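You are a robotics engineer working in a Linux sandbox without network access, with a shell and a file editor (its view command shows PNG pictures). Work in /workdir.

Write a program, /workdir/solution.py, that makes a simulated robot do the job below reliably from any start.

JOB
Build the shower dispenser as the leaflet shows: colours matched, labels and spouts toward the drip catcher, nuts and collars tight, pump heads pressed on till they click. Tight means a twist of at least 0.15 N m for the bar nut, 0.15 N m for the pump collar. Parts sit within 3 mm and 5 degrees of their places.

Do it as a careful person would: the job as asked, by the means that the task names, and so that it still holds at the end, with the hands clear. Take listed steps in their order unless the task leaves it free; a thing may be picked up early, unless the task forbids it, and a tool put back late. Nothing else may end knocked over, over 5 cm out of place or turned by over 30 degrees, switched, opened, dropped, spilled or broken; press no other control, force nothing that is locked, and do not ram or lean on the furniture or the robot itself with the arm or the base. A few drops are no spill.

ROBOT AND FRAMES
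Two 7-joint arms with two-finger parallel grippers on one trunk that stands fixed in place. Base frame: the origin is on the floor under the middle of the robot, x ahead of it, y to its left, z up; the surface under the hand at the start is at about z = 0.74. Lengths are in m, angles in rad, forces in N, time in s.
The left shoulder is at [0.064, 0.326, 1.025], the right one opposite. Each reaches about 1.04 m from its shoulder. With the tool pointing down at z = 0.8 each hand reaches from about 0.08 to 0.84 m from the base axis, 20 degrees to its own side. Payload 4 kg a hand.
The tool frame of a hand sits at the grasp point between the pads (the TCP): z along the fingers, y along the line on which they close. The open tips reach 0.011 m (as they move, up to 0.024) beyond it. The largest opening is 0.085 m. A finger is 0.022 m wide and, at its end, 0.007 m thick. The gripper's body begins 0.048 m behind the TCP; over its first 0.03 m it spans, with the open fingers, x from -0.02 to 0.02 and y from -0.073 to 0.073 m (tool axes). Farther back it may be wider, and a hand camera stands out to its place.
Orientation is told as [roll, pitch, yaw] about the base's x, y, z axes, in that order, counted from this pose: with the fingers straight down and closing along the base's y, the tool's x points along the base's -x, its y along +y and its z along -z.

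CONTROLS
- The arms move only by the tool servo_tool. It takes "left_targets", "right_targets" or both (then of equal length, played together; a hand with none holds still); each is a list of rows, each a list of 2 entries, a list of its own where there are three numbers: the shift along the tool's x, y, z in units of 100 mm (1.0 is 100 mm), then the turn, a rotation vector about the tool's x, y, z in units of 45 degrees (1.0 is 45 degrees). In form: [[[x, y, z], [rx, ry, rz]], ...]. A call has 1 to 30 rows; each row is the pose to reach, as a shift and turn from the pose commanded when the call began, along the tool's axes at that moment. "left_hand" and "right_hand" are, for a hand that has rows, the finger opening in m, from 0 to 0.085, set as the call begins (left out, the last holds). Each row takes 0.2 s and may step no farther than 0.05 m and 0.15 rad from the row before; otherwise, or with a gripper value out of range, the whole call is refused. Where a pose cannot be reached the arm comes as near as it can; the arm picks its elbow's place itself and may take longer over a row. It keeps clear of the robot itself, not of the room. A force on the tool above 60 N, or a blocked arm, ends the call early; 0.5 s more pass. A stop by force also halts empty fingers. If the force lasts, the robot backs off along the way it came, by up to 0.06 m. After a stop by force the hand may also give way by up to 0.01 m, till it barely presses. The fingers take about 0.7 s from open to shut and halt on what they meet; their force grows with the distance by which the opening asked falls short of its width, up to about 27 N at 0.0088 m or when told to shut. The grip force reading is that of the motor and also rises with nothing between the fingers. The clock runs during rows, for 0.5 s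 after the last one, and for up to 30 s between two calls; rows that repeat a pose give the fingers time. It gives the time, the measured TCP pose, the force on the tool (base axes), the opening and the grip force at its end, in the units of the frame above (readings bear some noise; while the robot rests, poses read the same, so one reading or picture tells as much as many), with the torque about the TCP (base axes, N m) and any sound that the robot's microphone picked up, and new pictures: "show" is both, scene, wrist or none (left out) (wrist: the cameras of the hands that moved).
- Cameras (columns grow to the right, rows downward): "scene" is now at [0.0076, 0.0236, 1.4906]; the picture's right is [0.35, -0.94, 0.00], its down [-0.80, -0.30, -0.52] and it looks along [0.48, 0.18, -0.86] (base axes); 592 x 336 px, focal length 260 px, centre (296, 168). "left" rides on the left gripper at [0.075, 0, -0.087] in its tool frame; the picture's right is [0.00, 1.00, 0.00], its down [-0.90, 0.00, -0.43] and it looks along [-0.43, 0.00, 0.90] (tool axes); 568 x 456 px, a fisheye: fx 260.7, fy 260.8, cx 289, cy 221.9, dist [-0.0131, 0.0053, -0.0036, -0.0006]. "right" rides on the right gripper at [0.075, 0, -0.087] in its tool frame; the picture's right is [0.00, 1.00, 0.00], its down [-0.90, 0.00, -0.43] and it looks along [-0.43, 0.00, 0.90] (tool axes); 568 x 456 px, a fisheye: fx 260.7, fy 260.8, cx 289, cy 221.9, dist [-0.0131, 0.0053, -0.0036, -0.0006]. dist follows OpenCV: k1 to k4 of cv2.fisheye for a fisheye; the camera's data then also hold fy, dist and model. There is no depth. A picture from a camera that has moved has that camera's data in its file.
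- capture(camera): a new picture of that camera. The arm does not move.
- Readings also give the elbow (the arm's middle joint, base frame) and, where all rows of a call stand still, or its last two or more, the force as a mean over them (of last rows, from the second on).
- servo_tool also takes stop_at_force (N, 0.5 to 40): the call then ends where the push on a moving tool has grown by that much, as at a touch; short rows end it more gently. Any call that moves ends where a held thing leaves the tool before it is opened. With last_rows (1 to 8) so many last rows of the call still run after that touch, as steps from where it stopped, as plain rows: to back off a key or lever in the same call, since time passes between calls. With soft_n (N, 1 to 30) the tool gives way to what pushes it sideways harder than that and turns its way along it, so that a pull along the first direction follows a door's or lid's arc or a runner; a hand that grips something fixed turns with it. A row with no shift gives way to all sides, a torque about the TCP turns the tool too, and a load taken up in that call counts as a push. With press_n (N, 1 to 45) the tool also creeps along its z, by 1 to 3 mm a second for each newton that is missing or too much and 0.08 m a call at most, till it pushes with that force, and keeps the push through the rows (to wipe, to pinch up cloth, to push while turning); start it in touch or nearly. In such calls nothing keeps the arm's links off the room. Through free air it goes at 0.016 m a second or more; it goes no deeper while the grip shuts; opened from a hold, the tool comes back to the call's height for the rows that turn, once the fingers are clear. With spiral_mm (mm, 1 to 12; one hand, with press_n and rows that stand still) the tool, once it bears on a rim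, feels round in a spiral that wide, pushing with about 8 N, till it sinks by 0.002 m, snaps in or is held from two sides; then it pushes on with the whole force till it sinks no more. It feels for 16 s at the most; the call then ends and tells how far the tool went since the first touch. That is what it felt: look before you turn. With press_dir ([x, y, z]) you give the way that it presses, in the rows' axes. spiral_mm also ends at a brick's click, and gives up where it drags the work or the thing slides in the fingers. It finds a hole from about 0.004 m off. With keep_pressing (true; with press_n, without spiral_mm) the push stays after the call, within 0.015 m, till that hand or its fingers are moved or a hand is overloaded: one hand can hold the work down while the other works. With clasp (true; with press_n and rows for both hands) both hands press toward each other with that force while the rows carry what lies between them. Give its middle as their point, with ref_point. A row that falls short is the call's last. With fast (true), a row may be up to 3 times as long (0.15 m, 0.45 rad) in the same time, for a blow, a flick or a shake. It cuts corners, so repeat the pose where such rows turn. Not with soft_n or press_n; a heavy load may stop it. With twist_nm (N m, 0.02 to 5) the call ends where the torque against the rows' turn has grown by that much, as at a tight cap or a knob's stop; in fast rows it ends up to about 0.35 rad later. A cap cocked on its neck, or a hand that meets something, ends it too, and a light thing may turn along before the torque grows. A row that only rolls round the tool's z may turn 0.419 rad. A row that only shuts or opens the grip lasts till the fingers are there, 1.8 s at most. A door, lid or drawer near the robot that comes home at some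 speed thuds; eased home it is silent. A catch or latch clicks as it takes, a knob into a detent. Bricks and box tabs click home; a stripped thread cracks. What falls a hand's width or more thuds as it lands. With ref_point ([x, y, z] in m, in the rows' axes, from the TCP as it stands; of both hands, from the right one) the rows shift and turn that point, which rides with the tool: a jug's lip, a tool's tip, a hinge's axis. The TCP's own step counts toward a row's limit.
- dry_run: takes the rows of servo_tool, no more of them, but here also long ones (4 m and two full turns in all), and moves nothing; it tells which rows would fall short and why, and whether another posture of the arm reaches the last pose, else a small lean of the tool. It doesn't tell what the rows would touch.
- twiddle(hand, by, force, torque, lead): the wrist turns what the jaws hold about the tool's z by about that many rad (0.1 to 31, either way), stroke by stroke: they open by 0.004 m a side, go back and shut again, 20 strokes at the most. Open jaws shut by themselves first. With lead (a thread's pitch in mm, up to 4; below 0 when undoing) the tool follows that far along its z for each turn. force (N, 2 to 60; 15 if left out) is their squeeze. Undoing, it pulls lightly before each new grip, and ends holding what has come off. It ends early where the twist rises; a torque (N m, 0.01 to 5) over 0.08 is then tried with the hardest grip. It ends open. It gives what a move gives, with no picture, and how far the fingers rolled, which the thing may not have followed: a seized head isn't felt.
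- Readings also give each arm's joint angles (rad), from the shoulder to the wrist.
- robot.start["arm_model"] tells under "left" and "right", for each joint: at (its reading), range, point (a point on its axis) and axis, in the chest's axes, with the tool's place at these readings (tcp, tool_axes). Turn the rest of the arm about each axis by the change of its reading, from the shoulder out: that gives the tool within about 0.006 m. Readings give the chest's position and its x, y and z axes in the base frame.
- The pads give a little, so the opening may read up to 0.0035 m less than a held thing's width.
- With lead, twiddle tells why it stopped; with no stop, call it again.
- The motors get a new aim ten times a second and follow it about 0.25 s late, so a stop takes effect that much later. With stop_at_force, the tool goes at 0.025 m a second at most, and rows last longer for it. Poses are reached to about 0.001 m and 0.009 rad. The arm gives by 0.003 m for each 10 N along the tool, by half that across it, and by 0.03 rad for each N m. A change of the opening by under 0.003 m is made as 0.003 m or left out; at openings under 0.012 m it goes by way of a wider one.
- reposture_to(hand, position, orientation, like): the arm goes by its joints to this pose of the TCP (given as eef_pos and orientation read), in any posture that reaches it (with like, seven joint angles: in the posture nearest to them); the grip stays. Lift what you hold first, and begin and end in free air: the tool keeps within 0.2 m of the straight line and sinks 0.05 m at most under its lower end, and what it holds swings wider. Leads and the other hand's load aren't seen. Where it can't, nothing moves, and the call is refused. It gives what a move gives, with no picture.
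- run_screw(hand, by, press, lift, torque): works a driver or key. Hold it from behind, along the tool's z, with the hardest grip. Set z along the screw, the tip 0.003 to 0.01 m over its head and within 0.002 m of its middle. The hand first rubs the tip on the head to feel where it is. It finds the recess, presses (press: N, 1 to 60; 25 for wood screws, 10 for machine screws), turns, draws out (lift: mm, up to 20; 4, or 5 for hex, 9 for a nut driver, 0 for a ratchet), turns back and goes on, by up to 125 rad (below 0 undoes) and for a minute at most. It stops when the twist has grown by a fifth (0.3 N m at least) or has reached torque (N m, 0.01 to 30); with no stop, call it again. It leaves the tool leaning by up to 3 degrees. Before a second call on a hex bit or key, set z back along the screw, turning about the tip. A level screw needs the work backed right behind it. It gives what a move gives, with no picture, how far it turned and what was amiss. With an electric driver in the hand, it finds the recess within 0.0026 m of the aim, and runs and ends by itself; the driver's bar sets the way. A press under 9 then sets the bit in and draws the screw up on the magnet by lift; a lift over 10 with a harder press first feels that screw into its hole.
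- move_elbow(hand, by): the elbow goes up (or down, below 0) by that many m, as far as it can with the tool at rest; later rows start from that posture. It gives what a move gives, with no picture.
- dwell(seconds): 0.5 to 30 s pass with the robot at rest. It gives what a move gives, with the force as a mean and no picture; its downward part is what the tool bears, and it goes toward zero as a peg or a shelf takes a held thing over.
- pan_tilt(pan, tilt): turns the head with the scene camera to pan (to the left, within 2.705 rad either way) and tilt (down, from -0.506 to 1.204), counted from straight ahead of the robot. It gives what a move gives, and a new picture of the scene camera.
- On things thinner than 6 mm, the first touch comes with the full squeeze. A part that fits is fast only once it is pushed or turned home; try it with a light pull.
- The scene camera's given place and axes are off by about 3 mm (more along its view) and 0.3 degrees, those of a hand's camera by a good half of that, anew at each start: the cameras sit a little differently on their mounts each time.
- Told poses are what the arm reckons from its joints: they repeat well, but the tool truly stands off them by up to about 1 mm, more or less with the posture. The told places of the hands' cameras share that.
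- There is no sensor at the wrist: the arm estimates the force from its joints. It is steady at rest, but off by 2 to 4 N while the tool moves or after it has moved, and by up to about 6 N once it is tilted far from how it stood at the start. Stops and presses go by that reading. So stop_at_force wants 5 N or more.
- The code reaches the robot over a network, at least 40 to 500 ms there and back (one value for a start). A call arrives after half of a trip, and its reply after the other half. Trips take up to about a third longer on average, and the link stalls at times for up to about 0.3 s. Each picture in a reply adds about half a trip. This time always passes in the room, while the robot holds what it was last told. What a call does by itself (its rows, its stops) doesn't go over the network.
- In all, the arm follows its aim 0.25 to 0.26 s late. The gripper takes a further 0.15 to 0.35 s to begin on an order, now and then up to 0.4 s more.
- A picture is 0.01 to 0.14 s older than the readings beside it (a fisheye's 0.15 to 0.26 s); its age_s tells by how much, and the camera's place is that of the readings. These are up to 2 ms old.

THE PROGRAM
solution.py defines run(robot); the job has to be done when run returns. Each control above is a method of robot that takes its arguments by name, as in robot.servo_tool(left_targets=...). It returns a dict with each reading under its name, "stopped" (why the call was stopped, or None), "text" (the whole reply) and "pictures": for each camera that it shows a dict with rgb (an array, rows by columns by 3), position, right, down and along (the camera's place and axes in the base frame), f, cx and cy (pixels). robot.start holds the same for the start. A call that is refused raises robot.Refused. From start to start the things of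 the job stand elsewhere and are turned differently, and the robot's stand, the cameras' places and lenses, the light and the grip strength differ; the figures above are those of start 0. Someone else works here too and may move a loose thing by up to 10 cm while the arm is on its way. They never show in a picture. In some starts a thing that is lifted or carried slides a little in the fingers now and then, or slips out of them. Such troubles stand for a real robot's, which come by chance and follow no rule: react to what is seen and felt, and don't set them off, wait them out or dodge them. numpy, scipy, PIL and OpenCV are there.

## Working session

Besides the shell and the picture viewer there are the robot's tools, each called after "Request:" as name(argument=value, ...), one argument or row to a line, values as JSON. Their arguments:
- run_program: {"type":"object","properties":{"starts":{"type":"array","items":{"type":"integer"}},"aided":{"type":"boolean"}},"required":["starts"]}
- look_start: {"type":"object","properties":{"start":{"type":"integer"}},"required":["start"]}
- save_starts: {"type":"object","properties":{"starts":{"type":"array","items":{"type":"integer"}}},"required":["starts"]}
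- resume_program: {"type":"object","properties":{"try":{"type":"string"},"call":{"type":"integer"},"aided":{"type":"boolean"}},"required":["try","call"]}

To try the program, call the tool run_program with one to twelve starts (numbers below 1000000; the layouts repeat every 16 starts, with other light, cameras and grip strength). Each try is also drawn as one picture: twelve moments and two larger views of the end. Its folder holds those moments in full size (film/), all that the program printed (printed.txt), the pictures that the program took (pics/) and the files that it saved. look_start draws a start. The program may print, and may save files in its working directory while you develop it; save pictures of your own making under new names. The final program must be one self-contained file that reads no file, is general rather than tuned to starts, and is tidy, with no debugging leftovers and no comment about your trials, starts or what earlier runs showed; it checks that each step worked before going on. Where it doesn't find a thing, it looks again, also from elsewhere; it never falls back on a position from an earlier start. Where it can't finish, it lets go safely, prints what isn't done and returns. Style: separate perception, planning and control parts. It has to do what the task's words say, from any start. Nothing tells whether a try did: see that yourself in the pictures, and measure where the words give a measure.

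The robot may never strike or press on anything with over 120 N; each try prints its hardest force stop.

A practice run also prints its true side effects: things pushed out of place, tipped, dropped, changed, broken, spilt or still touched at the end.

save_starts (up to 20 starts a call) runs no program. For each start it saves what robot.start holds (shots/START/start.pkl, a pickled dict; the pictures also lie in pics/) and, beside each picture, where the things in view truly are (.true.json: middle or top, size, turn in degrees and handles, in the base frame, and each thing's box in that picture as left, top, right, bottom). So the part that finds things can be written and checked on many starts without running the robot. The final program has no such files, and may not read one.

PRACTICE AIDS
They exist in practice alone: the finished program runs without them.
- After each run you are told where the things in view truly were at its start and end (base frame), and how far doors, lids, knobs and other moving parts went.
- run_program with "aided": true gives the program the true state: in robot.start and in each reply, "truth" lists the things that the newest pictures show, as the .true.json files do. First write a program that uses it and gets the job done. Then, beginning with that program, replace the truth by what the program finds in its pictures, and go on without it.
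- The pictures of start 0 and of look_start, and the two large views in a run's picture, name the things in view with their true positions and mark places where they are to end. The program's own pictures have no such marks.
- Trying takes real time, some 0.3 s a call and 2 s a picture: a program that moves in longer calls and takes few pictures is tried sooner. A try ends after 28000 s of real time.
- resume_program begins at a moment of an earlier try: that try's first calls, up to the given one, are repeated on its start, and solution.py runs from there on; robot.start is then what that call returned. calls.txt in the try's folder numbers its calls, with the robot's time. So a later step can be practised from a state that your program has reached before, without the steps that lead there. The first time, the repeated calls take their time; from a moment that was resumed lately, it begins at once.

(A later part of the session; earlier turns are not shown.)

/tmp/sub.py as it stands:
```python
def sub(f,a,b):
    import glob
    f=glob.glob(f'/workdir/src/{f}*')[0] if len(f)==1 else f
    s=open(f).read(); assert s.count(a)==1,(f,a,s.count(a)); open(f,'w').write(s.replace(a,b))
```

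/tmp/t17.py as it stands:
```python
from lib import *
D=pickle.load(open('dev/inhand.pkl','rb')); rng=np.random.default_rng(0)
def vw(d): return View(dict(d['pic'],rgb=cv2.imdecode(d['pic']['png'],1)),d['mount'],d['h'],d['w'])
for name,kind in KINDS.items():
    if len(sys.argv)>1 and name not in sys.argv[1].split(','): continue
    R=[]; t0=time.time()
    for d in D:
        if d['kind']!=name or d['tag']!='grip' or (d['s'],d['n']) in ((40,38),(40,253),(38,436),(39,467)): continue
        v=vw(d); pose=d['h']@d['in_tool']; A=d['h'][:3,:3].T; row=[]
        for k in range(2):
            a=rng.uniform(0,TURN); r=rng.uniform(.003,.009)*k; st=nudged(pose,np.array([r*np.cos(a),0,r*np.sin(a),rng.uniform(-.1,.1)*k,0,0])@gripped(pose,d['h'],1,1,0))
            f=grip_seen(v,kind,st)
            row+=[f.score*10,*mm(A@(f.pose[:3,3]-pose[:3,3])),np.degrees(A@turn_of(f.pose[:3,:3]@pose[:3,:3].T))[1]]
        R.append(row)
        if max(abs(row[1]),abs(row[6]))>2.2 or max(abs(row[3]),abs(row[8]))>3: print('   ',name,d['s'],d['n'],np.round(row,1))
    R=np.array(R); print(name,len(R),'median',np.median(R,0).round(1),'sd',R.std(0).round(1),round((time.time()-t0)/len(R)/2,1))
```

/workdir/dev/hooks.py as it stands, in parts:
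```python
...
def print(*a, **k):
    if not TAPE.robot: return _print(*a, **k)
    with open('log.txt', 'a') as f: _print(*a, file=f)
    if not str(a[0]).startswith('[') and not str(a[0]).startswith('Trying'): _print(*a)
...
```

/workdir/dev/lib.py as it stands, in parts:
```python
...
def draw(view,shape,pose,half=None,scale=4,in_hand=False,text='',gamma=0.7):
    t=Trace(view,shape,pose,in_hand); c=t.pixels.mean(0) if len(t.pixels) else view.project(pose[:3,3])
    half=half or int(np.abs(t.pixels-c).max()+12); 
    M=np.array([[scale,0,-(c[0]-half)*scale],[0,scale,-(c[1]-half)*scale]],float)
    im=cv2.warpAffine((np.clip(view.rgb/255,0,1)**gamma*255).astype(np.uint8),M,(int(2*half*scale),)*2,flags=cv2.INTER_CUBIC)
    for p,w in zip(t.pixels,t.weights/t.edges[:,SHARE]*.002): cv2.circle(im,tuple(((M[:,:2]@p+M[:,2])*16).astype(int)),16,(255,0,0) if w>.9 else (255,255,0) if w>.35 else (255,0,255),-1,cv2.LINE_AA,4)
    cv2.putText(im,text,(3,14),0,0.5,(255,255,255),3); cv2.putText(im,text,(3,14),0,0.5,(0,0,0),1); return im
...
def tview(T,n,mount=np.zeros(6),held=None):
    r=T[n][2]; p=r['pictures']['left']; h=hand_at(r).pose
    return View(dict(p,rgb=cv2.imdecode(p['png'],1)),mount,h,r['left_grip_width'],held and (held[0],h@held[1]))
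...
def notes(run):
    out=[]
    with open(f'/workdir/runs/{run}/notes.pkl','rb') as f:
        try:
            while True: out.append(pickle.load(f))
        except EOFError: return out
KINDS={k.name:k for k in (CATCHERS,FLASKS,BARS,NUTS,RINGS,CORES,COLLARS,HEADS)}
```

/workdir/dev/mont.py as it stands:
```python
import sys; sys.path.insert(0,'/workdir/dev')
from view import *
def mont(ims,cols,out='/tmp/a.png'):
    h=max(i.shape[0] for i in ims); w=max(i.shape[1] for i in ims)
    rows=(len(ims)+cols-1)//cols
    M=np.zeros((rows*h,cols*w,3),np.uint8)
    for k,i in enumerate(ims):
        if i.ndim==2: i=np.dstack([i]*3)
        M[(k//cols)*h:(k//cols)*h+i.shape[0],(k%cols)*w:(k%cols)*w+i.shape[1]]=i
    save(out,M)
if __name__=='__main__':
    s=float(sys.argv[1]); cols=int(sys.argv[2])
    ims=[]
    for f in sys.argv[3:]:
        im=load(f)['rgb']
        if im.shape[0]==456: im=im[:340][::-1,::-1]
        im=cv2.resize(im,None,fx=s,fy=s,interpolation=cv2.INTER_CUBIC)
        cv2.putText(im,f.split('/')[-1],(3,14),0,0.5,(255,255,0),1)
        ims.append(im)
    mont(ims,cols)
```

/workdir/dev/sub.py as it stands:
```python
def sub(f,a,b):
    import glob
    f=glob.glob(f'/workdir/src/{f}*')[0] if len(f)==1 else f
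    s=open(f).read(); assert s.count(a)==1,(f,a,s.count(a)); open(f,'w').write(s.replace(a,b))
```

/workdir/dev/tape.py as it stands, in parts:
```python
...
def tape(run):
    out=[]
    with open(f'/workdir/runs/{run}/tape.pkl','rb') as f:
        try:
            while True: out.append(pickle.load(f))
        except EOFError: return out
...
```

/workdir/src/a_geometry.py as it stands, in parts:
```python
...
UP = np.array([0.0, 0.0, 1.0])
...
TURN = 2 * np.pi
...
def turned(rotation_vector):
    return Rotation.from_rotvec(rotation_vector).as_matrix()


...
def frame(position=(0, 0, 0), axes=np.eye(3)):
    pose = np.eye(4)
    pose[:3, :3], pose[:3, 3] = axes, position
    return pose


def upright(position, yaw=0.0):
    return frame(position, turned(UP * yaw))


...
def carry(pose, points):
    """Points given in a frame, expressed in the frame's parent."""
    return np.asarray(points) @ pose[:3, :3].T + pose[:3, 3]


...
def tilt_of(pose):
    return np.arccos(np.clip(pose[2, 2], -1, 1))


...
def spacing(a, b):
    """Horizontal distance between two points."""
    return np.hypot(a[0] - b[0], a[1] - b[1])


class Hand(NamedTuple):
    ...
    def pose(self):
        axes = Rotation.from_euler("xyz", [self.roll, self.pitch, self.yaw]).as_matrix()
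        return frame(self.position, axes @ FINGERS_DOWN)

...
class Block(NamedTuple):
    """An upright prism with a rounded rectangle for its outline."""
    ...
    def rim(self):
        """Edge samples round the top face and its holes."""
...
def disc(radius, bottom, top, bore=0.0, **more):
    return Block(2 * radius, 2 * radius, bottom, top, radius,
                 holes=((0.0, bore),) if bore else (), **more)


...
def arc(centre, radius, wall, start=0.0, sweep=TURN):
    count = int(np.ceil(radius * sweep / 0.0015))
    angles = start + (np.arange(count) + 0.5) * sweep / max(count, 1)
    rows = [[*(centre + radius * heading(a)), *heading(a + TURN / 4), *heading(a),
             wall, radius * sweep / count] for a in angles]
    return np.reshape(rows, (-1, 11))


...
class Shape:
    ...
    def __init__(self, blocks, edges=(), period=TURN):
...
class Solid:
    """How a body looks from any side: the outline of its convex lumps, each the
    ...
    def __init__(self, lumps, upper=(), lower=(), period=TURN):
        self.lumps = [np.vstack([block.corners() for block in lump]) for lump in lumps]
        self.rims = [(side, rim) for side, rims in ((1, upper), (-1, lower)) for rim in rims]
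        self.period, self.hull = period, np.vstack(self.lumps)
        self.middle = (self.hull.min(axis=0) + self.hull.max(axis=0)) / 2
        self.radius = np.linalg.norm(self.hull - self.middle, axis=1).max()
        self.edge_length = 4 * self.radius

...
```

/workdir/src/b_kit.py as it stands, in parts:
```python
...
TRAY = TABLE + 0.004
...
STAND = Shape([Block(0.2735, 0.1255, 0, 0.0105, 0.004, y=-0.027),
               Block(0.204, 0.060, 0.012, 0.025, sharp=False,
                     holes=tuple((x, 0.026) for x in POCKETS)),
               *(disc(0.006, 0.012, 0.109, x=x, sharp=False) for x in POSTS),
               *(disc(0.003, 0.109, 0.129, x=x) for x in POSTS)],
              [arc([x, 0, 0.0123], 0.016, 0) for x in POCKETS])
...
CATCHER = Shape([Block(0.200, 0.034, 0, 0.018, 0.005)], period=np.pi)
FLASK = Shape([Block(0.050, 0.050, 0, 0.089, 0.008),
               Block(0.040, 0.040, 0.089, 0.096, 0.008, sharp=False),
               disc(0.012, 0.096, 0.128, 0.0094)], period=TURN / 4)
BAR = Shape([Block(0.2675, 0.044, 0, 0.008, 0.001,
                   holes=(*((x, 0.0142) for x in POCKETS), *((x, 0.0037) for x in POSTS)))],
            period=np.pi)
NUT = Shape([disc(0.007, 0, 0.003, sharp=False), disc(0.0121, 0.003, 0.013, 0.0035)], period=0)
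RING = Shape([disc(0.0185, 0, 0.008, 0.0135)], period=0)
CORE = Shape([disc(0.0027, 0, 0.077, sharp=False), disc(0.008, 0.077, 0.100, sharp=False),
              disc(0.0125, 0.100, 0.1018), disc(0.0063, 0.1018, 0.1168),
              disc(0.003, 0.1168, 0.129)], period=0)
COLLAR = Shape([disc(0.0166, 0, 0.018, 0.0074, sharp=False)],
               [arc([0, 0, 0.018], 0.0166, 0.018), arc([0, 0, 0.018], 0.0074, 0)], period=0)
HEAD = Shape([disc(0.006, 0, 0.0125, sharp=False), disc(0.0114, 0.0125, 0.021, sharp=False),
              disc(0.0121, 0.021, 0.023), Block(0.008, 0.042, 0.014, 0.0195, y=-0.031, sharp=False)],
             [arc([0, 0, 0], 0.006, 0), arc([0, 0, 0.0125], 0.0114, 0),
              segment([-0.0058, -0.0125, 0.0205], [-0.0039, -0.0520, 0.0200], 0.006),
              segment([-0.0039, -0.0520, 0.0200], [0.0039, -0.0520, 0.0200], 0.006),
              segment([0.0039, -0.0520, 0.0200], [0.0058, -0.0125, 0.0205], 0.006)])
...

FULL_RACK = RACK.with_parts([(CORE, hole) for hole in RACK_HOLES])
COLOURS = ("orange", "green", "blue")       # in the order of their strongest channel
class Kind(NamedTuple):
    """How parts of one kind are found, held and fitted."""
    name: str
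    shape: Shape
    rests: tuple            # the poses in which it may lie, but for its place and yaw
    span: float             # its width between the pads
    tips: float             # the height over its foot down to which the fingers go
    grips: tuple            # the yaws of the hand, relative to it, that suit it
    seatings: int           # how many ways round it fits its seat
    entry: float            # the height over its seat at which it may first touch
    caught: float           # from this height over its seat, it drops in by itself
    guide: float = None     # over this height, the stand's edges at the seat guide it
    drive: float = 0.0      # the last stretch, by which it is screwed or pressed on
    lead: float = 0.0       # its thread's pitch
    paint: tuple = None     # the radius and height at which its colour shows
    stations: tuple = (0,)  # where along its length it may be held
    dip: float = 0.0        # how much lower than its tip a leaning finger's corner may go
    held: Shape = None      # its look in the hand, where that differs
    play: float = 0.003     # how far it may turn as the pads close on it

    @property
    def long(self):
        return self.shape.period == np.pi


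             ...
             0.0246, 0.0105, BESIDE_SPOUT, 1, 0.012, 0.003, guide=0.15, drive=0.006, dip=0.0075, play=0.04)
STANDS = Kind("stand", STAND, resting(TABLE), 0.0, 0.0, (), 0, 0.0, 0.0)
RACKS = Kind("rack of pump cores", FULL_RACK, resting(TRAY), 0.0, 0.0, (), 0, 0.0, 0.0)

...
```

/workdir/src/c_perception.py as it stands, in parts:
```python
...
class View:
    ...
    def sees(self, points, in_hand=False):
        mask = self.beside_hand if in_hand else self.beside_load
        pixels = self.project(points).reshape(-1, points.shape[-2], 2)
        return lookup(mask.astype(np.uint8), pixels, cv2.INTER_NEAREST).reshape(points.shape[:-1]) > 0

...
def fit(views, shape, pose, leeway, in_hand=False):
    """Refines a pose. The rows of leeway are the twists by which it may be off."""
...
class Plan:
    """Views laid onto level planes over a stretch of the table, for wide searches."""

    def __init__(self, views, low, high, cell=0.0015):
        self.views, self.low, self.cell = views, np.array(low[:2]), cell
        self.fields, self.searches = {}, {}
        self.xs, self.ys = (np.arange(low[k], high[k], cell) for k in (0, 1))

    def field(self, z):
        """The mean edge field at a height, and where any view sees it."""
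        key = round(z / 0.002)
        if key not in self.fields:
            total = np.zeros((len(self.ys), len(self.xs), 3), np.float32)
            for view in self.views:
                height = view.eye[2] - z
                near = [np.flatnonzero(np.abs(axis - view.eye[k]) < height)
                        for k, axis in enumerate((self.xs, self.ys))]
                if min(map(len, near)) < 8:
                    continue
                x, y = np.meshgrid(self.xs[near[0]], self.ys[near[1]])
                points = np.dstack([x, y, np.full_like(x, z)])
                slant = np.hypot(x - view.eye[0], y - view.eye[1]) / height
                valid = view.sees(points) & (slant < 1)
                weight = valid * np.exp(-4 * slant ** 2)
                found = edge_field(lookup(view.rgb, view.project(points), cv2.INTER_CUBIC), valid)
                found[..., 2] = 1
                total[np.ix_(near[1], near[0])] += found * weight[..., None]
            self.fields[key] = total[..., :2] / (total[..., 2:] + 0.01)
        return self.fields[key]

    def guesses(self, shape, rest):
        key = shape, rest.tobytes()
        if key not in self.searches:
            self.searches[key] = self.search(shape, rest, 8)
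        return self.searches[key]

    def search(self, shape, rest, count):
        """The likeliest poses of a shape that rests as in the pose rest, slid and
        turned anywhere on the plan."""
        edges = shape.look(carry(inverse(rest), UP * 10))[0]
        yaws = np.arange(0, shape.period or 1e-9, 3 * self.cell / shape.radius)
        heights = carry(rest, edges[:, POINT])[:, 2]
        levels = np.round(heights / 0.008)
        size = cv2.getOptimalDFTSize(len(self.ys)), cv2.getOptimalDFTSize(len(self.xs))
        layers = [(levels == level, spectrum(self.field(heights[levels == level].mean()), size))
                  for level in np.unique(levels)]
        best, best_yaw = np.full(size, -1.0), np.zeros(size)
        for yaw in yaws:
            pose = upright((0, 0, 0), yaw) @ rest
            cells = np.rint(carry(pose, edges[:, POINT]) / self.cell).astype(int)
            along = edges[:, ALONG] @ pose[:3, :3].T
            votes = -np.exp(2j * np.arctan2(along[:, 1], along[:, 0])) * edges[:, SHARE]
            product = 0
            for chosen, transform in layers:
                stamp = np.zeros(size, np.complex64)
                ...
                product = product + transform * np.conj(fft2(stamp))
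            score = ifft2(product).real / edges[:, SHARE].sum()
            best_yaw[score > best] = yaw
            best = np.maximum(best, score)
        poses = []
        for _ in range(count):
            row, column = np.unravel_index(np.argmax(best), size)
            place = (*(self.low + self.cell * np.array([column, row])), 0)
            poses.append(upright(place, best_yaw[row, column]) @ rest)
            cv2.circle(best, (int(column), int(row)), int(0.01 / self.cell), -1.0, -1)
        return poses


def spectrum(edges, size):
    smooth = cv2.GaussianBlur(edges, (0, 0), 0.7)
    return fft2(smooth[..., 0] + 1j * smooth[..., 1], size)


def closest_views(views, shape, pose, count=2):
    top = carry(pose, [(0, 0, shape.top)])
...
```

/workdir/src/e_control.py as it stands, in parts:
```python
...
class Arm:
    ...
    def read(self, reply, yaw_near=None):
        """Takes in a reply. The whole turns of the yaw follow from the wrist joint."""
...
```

```bash
cd /workdir && cat > /tmp/e2.py <<'EOF'
from sub import sub
sub('b','''FULL_RACK = ''','''

def circles(z, *radii, x=0.0):
    return [arc([x, 0, z], radius, 0) for radius in radii]


# How parts look that have fallen and may lie any way up.
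FALLEN_CATCHER = Solid([CATCHER.blocks], [CATCHER.edges, Block(0.196, 0.030, 0, 0.018, 0.004).rim()],
                       [Block(0.200, 0.034, 0, 0, 0.005).rim()], np.pi)
FALLEN_FLASK = Solid([[Block(0.050, 0.050, 0.005, 0.089, 0.008), Block(0.042, 0.042, 0, 0.096, 0.006)],
                      FLASK.blocks[2:]], circles(0.128, 0.012, 0.0094), period=TURN / 4)
FALLEN_BAR = Solid([BAR.blocks], [BAR.edges], [BAR.blocks[0]._replace(top=0).rim()], np.pi)
FALLEN_NUT = Solid([[block] for block in NUT.blocks], circles(0.013, 0.0121, 0.0035),
                   circles(0.003, 0.0121) + circles(0, 0.007, 0.0035), 0)
FALLEN_RING = Solid([RING.blocks], circles(0.008, 0.0185, 0.0135), circles(0, 0.0185, 0.0135), 0)
FALLEN_CORE = Solid([[disc(0.0027, 0, 0.067)], [disc(0.0027, 0.067, 0.068), CORE.blocks[1]],
                     *([block] for block in CORE.blocks[2:])], circles(0.1018, 0.0125), circles(0.1, 0.0125), 0)
FALLEN_COLLAR = Solid([COLLAR.blocks], circles(0.018, 0.0166, 0.0074),
                      circles(0, 0.0166, 0.014) + circles(0.016, 0.0074), 0)
FALLEN_HEAD = Solid([HEAD.blocks[:1], HEAD.blocks[1:3],
                     [Block(0.0116, 0.001, 0.013, 0.0205, y=-0.010), Block(0.0078, 0.001, 0.0145, 0.020, y=-0.0515)]],
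                    circles(0.023, 0.0121), circles(0.0125, 0.0114) + circles(0, 0.006, 0.003))

FULL_RACK = ''')
sub('b','''    shape: Shape
    rests''','''    shape: Shape
    fallen: Solid
    rests''')
s=open('/workdir/src/b_kit.py').read()
for n in 'CATCHER FLASK BAR NUT RING CORE COLLAR HEAD'.split():
    assert s.count(f'", {n}, ')==1; s=s.replace(f'", {n}, ',f'", {n}, FALLEN_{n}, ')
s=s.replace('", STAND, ','", STAND, None, ').replace('", FULL_RACK, ','", FULL_RACK, None, ')
open('/workdir/src/b_kit.py','w').write(s)
sub('c','''    def __init__(self, views, low, high, cell=0.0015):
        self.views, self.low, self.cell = views, np.array(low[:2]), cell
''','''    def __init__(self, views, low, high, cell=0.0015, steep=4):
        self.views, self.low, self.cell, self.steep = views, np.array(low[:2]), cell, steep
''')
sub('c','''        self.xs, self.ys = (np.arange(low[k], high[k], cell) for k in (0, 1))
''','''        self.xs, self.ys = (np.arange(low[k], high[k], cell) for k in (0, 1))
        self.size = cv2.getOptimalDFTSize(len(self.ys)), cv2.getOptimalDFTSize(len(self.xs))
''')
sub('c','''        """The mean edge field at a height, and where any view sees it."""''','''        """The spectrum of the mean edge field at a height; steep views count most."""''')
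sub('c','np.exp(-4 * slant ** 2)','np.exp(-self.steep * slant ** 2)')
sub('c','''            self.fields[key] = total[..., :2] / (total[..., 2:] + 0.01)
''','''            mean = cv2.GaussianBlur(total[..., :2] / (total[..., 2:] + 0.01), (0, 0), 0.7)
            self.fields[key] = fft2(mean[..., 0] + 1j * mean[..., 1], self.size)
''')
sub('c','''            self.searches[key] = self.search(shape, rest, 8)
''','''            self.searches[key] = [pose for _, pose in self.search(shape, rest, shape.period, 8)]
''')
sub('c','''    def search(self, shape, rest, count):
        """The likeliest poses of a shape that rests as in the pose rest, slid and
        turned anywhere on the plan."""
''','''    def search(self, shape, rest, sweep, count):
        """The likeliest poses of a shape that rests as in the pose rest, slid anywhere
        on the plan and turned by up to sweep, with their scores."""
''')
sub('c','np.arange(0, shape.period or 1e-9, 3 * self.cell / shape.radius)','np.arange(0, sweep or 1e-9, 3 * self.cell / shape.radius)')
sub('c','''        size = cv2.getOptimalDFTSize(len(self.ys)), cv2.getOptimalDFTSize(len(self.xs))
        layers = [(levels == level, spectrum(self.field(heights[levels == level].mean()), size))
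                  for level in np.unique(levels)]
''','''        layers = [(levels == level, self.field(heights[levels == level].mean())) for level in np.unique(levels)]
        size = self.size
''')
sub('c','poses.append(upright(place, best_yaw[row, column]) @ rest)','poses.append((best[row, column], upright(place, best_yaw[row, column]) @ rest))')
sub('c','''def spectrum(edges, size):
    smooth = cv2.GaussianBlur(edges, (0, 0), 0.7)
    return fft2(smooth[..., 0] + 1j * smooth[..., 1], size)


''','')
EOF
dev/py /tmp/e2.py; cat > /tmp/fallen.py <<'EOF'
def postures(solid):
    for tilt in np.linspace(0, np.pi, 9):
        for spin in np.linspace(0, solid.period, 1 + int(solid.period * np.sin(tilt) / 0.45), endpoint=False):
            axes = turned([tilt, 0, 0]) @ turned(UP * spin)
            height = -((solid.hull - solid.middle) @ axes[2]).min()
            if height < 0.07:
                yield frame(UP * (TRAY + 0.003 + height) - axes @ solid.middle, axes)

def tumbling(solid, pose, reach):
    lever = pose[:3, 3] - carry(pose, solid.middle)
    arms = [np.linalg.norm(np.cross(solid.hull - solid.middle, axis), axis=1).max() for axis in np.eye(3)]
    turns = [axis * min(2.5 * reach / arm, 50 * reach) for axis, arm in zip(pose[:3, :3].T, arms)]
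    return np.vstack([np.diag([reach, reach, 2.5 * reach, 0, 0, 0])[:3],
                      *(np.r_[np.cross(turn, lever), turn] for turn in turns[:3 if solid.period else 2])])

def fallen_fit(views, solid, pose, reaches):
    middle = carry(pose, solid.middle)
    views = sorted((v for v in views if v.sees(middle[None])[0]), key=lambda v: spacing(v.eye, middle))[:3]
    for reach in reaches:
        found = fit(views, solid, pose, tumbling(solid, pose, reach)); pose = found.pose
    return found

def find_fallen(views, solid, low, high):
    plan = Plan(views, low, high, 0.002, 12)
    guesses = sorted((g for rest in postures(solid) for g in plan.search(solid, rest, solid.period if abs(rest[2,2]) > .99 else TURN, 3)), key=lambda g: -g[0])
    global TS; TS = time.time()
    fits = [(fallen_fit(views, solid, pose, (0.004, 0.002)), s, i) for i, (s, pose) in enumerate(guesses[:30])]
    return sorted(fits, key=lambda f: -f[0].score)
EOF
cat > /tmp/t33.py <<'EOF'
from lib import *
import mont
exec(open('/tmp/fallen.py').read())
ims=[]
NAME={'pump head':'head','pump core':'core','collar':'collar','nut':'nut','ring':'ring','drip catcher':'catcher','bar':'locking','flask':'flask'}
for run in sys.argv[1].split(','):
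  T=tape(run); N=notes(run); mount=N[0][2]['mount']
  for tag,n,k in N:
    if tag!='drop' or (len(sys.argv)>2 and NAME[k['kind']] not in sys.argv[2]): continue
    kind=KINDS[k['kind']]; views=[tview(T,c,mount) for c in k['calls']]; t0=time.time(); c=k['centre']
    F=find_fallen(views,kind.fallen,c-0.12-kind.fallen.radius,c+0.12+kind.fallen.radius)
    print(run[-2:],n,kind.name,f'{TS-t0:.1f}+{time.time()-TS:.1f}s', [(t['centre'],t['tilt']) for t in T[n][2]['truth'] if NAME[k['kind']] in t['name'] and spacing(t['centre'],c)<.2])
    shown=[]
    for f,s,i in F:
        m=carry(f.pose,kind.fallen.middle)
        if any(np.linalg.norm(m-a)<.01 and abs(tilt_of(f.pose)-b)<.3 for a,b in shown): continue
        shown.append((m,tilt_of(f.pose)))
        print(f'     #{i} {s:.2f} -> {f.score:.2f} seen {f.seen:.2f}',m.round(3),f'tilt {np.degrees(tilt_of(f.pose)):.0f}')
        if len(shown)==1:
            v=min(views,key=lambda v:spacing(v.eye,m)+(not v.sees(m[None])[0])); im=draw(v,kind.fallen,f.pose,text=f'{run[-2:]}:{n} {f.score:.2f}',scale=3); ims.append(cv2.resize(im,(300,300),interpolation=cv2.INTER_AREA))
        if len(shown)>2: break
mont.mont(ims,6)
EOF
dev/py /tmp/t33.py 025_start52
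```

```text
52 39 pump head 7.9+1.9s [([0.459, -0.023, 0.755], 3)]
     #5 0.43 -> 0.74 seen 1.69 [ 0.463 -0.087  0.756] tilt 9
     #29 0.36 -> 0.70 seen 1.68 [ 0.459 -0.021  0.755] tilt 10
     #11 0.38 -> 0.66 seen 1.92 [ 0.461 -0.085  0.771] tilt 162
52 53 pump head 6.5+1.7s [([0.567, 0.053, 0.751], 3)]
     #0 0.39 -> 0.72 seen 1.67 [0.566 0.054 0.752] tilt 7
     #13 0.34 -> 0.64 seen 1.97 [0.567 0.053 0.763] tilt 172
     #10 0.35 -> 0.63 seen 1.67 [0.57  0.055 0.754] tilt 28
52 67 pump head 7.8+1.6s [([0.567, 0.053, 0.751], 4)]
     #11 0.38 -> 0.65 seen 1.69 [0.566 0.054 0.75 ] tilt 9
     #28 0.35 -> 0.55 seen 1.95 [0.566 0.054 0.768] tilt 161
     #20 0.37 -> 0.52 seen 1.47 [ 0.585 -0.085  0.763] tilt 96
52 79 pump core 5.1+2.8s [([0.543, -0.01, 0.812], 0), ([0.513, 0.239, 0.77], 99)]
     #4 0.37 -> 0.47 seen 1.31 [0.64  0.113 0.76 ] tilt 94
     #25 0.25 -> 0.46 seen 1.36 [0.643 0.128 0.769] tilt 65
     #14 0.31 -> 0.45 seen 1.30 [0.643 0.091 0.764] tilt 86
52 91 pump core 6.1+2.7s [([0.509, 0.129, 0.771], 89), ([0.513, 0.239, 0.77], 99)]
     #6 0.33 -> 0.74 seen 1.29 [0.513 0.241 0.77 ] tilt 98
     #26 0.26 -> 0.70 seen 1.42 [0.508 0.13  0.771] tilt 90
     #12 0.32 -> 0.59 seen 1.28 [0.644 0.111 0.76 ] tilt 89
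52 103 pump core 5.9+2.3s [([0.509, 0.129, 0.771], 89), ([0.429, 0.028, 0.753], 84)]
     #9 0.33 -> 0.75 seen 1.44 [0.428 0.029 0.753] tilt 84
     #24 0.26 -> 0.64 seen 1.37 [0.508 0.129 0.773] tilt 91
     #16 0.28 -> 0.53 seen 1.44 [0.509 0.129 0.774] tilt 67
52 125 collar 1.1+2.4s [([0.429, 0.138, 0.764], 12)]
     #0 0.49 -> 0.86 seen 3.25 [0.428 0.139 0.764] tilt 9
     #7 0.38 -> 0.74 seen 3.25 [0.488 0.287 0.741] tilt 1
     #2 0.47 -> 0.66 seen 4.06 [0.488 0.287 0.741] tilt 179
52 139 collar 1.1+2.2s [([0.429, 0.138, 0.764], 12)]
     #1 0.52 -> 0.88 seen 3.25 [0.428 0.139 0.765] tilt 11
     #2 0.50 -> 0.86 seen 3.25 [0.439 0.064 0.761] tilt 7
     #19 0.34 -> 0.73 seen 3.25 [0.324 0.004 0.751] tilt 25
52 153 collar 0.7+1.7s [([0.429, 0.138, 0.764], 12)]
     #15 0.38 -> 0.89 seen 3.25 [ 0.424 -0.042  0.753] tilt 2
     #1 0.56 -> 0.86 seen 3.25 [0.439 0.064 0.761] tilt 4
     #5 0.48 -> 0.75 seen 3.25 [ 0.327 -0.061  0.753] tilt 31
52 168 nut 0.4+1.9s [([0.359, -0.12, 0.75], 0), ([0.399, -0.185, 0.75], 0)]
     #1 0.57 -> 0.91 seen 2.99 [ 0.359 -0.118  0.752] tilt 6
     #0 0.61 -> 0.88 seen 2.99 [ 0.398 -0.185  0.75 ] tilt 3
     #7 0.50 -> 0.78 seen 2.99 [ 0.328 -0.06   0.753] tilt 23
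52 182 nut 0.6+2.2s [([0.359, -0.12, 0.75], 0), ([0.459, -0.068, 0.75], 180)]
     #2 0.48 -> 0.87 seen 2.99 [ 0.459 -0.067  0.748] tilt 3
     #0 0.52 -> 0.87 seen 2.99 [ 0.358 -0.12   0.749] tilt 1
     #18 0.32 -> 0.79 seen 2.99 [ 0.326 -0.061  0.75 ] tilt 34
52 197 ring 0.6+1.7s [([0.293, 0.074, 0.744], 0), ([0.324, 0.004, 0.748], 0)]
     #11 0.36 -> 0.88 seen 3.60 [0.292 0.074 0.745] tilt 179
     #10 0.36 -> 0.88 seen 3.60 [0.292 0.074 0.745] tilt 1
     #5 0.37 -> 0.71 seen 3.60 [0.293 0.075 0.755] tilt 136
52 211 drip catcher 25.3+2.3s [([0.414, 0.421, 0.758], 3)]
     #7 0.37 -> 0.83 seen 2.02 [0.411 0.423 0.752] tilt 166
     #25 0.32 -> 0.79 seen 2.79 [0.413 0.421 0.758] tilt 3
     #22 0.32 -> 0.66 seen 2.02 [0.415 0.43  0.759] tilt 167
52 225 bar 16.9+2.6s [([0.395, 0.485, 0.766], 173)]
     #3 0.39 -> 0.79 seen 2.21 [0.394 0.485 0.766] tilt 7
     #2 0.39 -> 0.78 seen 2.21 [0.394 0.485 0.766] tilt 173
     #8 0.32 -> 0.61 seen 2.28 [0.394 0.489 0.756] tilt 22
52 239 flask 12.6+2.1s [([0.458, 0.438, 0.793], 69)]
     #2 0.31 -> 0.78 seen 1.58 [0.457 0.439 0.792] tilt 69
     #11 0.28 -> 0.62 seen 1.53 [0.468 0.411 0.78 ] tilt 110
     #7 0.30 -> 0.45 seen 1.57 [0.452 0.434 0.781] tilt 80
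52 253 flask 11.8+2.1s [([0.458, 0.439, 0.792], 70), ([0.611, 0.423, 0.765], 90), ([0.503, 0.533, 0.808], 0)]
     #0 0.50 -> 0.77 seen 1.61 [0.502 0.533 0.808] tilt 1
     #7 0.36 -> 0.76 seen 1.86 [0.458 0.439 0.791] tilt 71
     #1 0.48 -> 0.71 seen 1.52 [0.61  0.424 0.764] tilt 90
52 271 flask 11.3+2.3s [([0.473, 0.442, 0.787], 72), ([0.613, 0.422, 0.765], 90), ([0.564, 0.517, 0.788], 71)]
     #5 0.38 -> 0.78 seen 1.57 [0.472 0.442 0.786] tilt 72
     #1 0.41 -> 0.76 seen 1.84 [0.562 0.518 0.787] tilt 72
     #0 0.42 -> 0.60 seen 1.58 [0.612 0.423 0.766] tilt 88
```

```bash
cd /workdir && dev/py /tmp/t17.py flask,"pump core" && sed -e 's/^for name,kind in KINDS.items():/KINDS={n:k._replace(held=k.fallen) for n,k in KINDS.items()}\nfor k in KINDS.values(): k.fallen.top=k.shape.top\nfor name,kind in KINDS.items():/' /tmp/t17.py > /tmp/t17b.py && dev/py /tmp/t17b.py
```

```text
    flask 33 120 [ 6.7 -0.2 -1.3 -0.3 -0.   6.1 -1.3 -0.   3.3  1.5]
    flask 39 121 [ 6.5 -1.  -1.3  0.4 -0.1  6.7  0.1 -1.  -3.6  1.1]
    flask 40 95 [ 5.8 -1.1  0.3 -0.3 -0.2  6.  -3.9 -0.7 -0.3 -1.5]
flask 21 median [ 6.7 -0.4  0.2 -0.1 -0.   6.7  0.   0.2 -0.1  0.1] sd [0.8 0.8 0.8 0.4 0.1 0.7 1.1 0.8 1.5 1. ] 0.5
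    pump core 33 259 [ 7.2  1.  -0.6  0.4  0.1  7.1 -0.8 -0.6  5.6  0.7]
    pump core 37 288 [ 6.2  0.  -0.4  0.  -0.   6.5  2.4 -0.4 -4.7 -0.3]
    pump core 38 329 [ 6.   0.2  0.6  0.1 -0.   6.4  3.2  0.7 -8.3 -1.2]
pump core 12 median [ 7.4  0.2 -0.2  0.   0.   7.7 -0.2 -0.2 -2.2 -0.8] sd [1.2 0.4 0.7 0.2 0.  1.3 1.4 0.7 3.  0.5] 0.4
    drip catcher 33 39 [ 8.  -1.1 -1.5 -0.1 -0.1  7.2 -0.6 -0.9 -4.3 -0.2]
    drip catcher 34 38 [ 7.3  0.9 -0.5 -0.9 -0.3  7.3 -0.4 -0.2 10.1  0.6]
    drip catcher 37 38 [ 7.8  0.9  1.   1.1 -0.   7.8  2.4  1.   1.  -0.4]
drip catcher 7 median [ 7.9  0.4 -0.1  0.  -0.   7.8  0.2 -0.1  0.1  0.2] sd [0.3 1.1 0.8 0.5 0.2 0.4 1.3 0.6 4.  0.4] 0.5
    flask 32 59 [ 6.7  1.6  0.6 -0.3  0.3  7.1  2.6  0.5 -0.9  1.3]
    flask 33 64 [ 7.7  2.6 -1.6 -1.1  1.6  7.5  2.1 -1.5  0.9  1.1]
    flask 33 97 [ 6.4  1.8 -1.2  0.2  0.8  6.6  2.3 -1.1 -1.1  1.2]
    flask 37 59 [ 7.2  2.7  0.9 -0.7  1.2  7.7  2.8  1.  -0.7  1.2]
    flask 40 95 [ 5.5 -0.4  0.4 -0.2  0.1  6.  -3.  -0.7  0.4 -0.7]
flask 21 median [6.6 0.5 0.2 0.  0.2 6.7 1.1 0.  0.  1. ] sd [0.6 1.  0.8 0.5 0.4 0.6 1.3 0.8 1.1 0.7] 0.5
bar 5 median [ 8.3  0.3  0.6  0.3 -0.3  8.3  0.3  0.6  0.3 -0.6] sd [0.2 0.9 0.6 0.3 0.2 0.2 1.1 0.6 0.3 0.3] 0.7
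    nut 39 164 [ 7.2 -0.4 -0.5 -0.   0.   6.7  4.1 -0.4 -4.7  5.6]
nut 10 median [ 6.7 -0.   0.4 -0.1 -0.   6.8  0.7  0.4 -1.   0.6] sd [0.9 0.3 0.7 0.2 0.  0.8 1.2 0.7 1.2 1.7] 0.3
    ring 33 206 [ 7.   1.  -0.8  0.3  0.   7.1  2.3 -0.8 -1.3  0.9]
    ring 33 241 [ 6.4  0.4 -1.2 -0.6 -0.   6.7  3.  -1.4 -3.8  2.6]
    ring 37 219 [ 6.1  0.3  1.1 -0.7 -0.1  6.4  2.4  1.1 -3.3  2. ]
    ring 38 238 [ 6.7  0.2  0.5 -0.8 -0.1  7.1  2.7  0.5 -4.   2.3]
    ring 38 256 [ 6.5  0.2  0.9 -0.8 -0.1  6.9  2.4  0.8 -3.6  1.8]
ring 13 median [ 6.8  0.3  0.4 -0.7 -0.   7.   2.   0.3 -2.3  1.3] sd [0.3 0.4 0.7 0.4 0.  0.2 0.7 0.8 1.  0.8] 0.4
    pump core 33 259 [ 7.3  1.  -0.6  0.3  0.1  7.2 -1.8 -0.6  3.5 -2.3]
    pump core 33 278 [ 8.1  0.6 -1.9  0.1  0.   8.4  1.5 -1.9 -4.8 -1.6]
    pump core 37 271 [ 8.   0.3  0.4  0.1  0.   8.5  1.6  0.4 -5.4 -1.4]
    pump core 37 308 [ 5.8 -0.3  0.  -0.4 -0.   6.5 -0.9  0.3 -3.2 -1.3]
    pump core 38 289 [ 7.7  0.3 -0.2 -0.1  0.   8.5 -0.9 -0.2 -9.2 -4.2]
    pump core 38 329 [ 6.8  0.2  0.6  0.1 -0.   7.   2.3  0.6 -2.8  0.2]
    pump core 39 264 [ 3.6 -0.3 -0.2 -0.4  0.   3.5 -0.1 -0.2 -5.6 -2. ]
    pump core 39 282 [ 7.6  0.2 -0.2 -0.3  0.1  7.8  0.7 -0.2 -4.  -1.3]
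    pump core 39 299 [ 7.7  0.  -0.8 -0.2  0.   7.8  0.9 -0.8 -4.7 -1.5]
pump core 12 median [ 7.7  0.2 -0.2  0.   0.   7.8  0.8 -0.2 -3.6 -1.4] sd [1.2 0.4 0.7 0.2 0.  1.3 1.4 0.7 3.1 1.1] 0.4
    collar 33 318 [ 7.5  1.4 -1.1 -0.  -0.   7.7  2.7 -1.1 -1.4  0.9]
collar 12 median [ 7.1  0.3  0.4 -0.4  0.   7.2  1.   0.4 -1.1  0.8] sd [0.9 0.5 0.7 0.3 0.  0.9 0.7 0.7 0.4 0.3] 0.4
    pump head 37 425 [ 7.2  1.1 -0.4  0.1 -0.8  7.4  2.8 -0.9 -1.8  0.1]
    pump head 37 451 [ 7.   0.7 -0.7  0.2 -2.   7.6  2.7 -1.3 -1.9 -1.1]
    pump head 37 478 [ 7.4  0.3 -0.2 -0.2 -2.8  7.8  3.2 -0.6 -3.1 -0.9]
pump head 8 median [ 7.3  0.4 -0.2  0.  -1.9  7.7  1.5 -0.  -1.7 -1.1] sd [1.  0.3 0.3 0.3 1.2 0.9 0.8 0.5 0.7 1.2] 0.4
```

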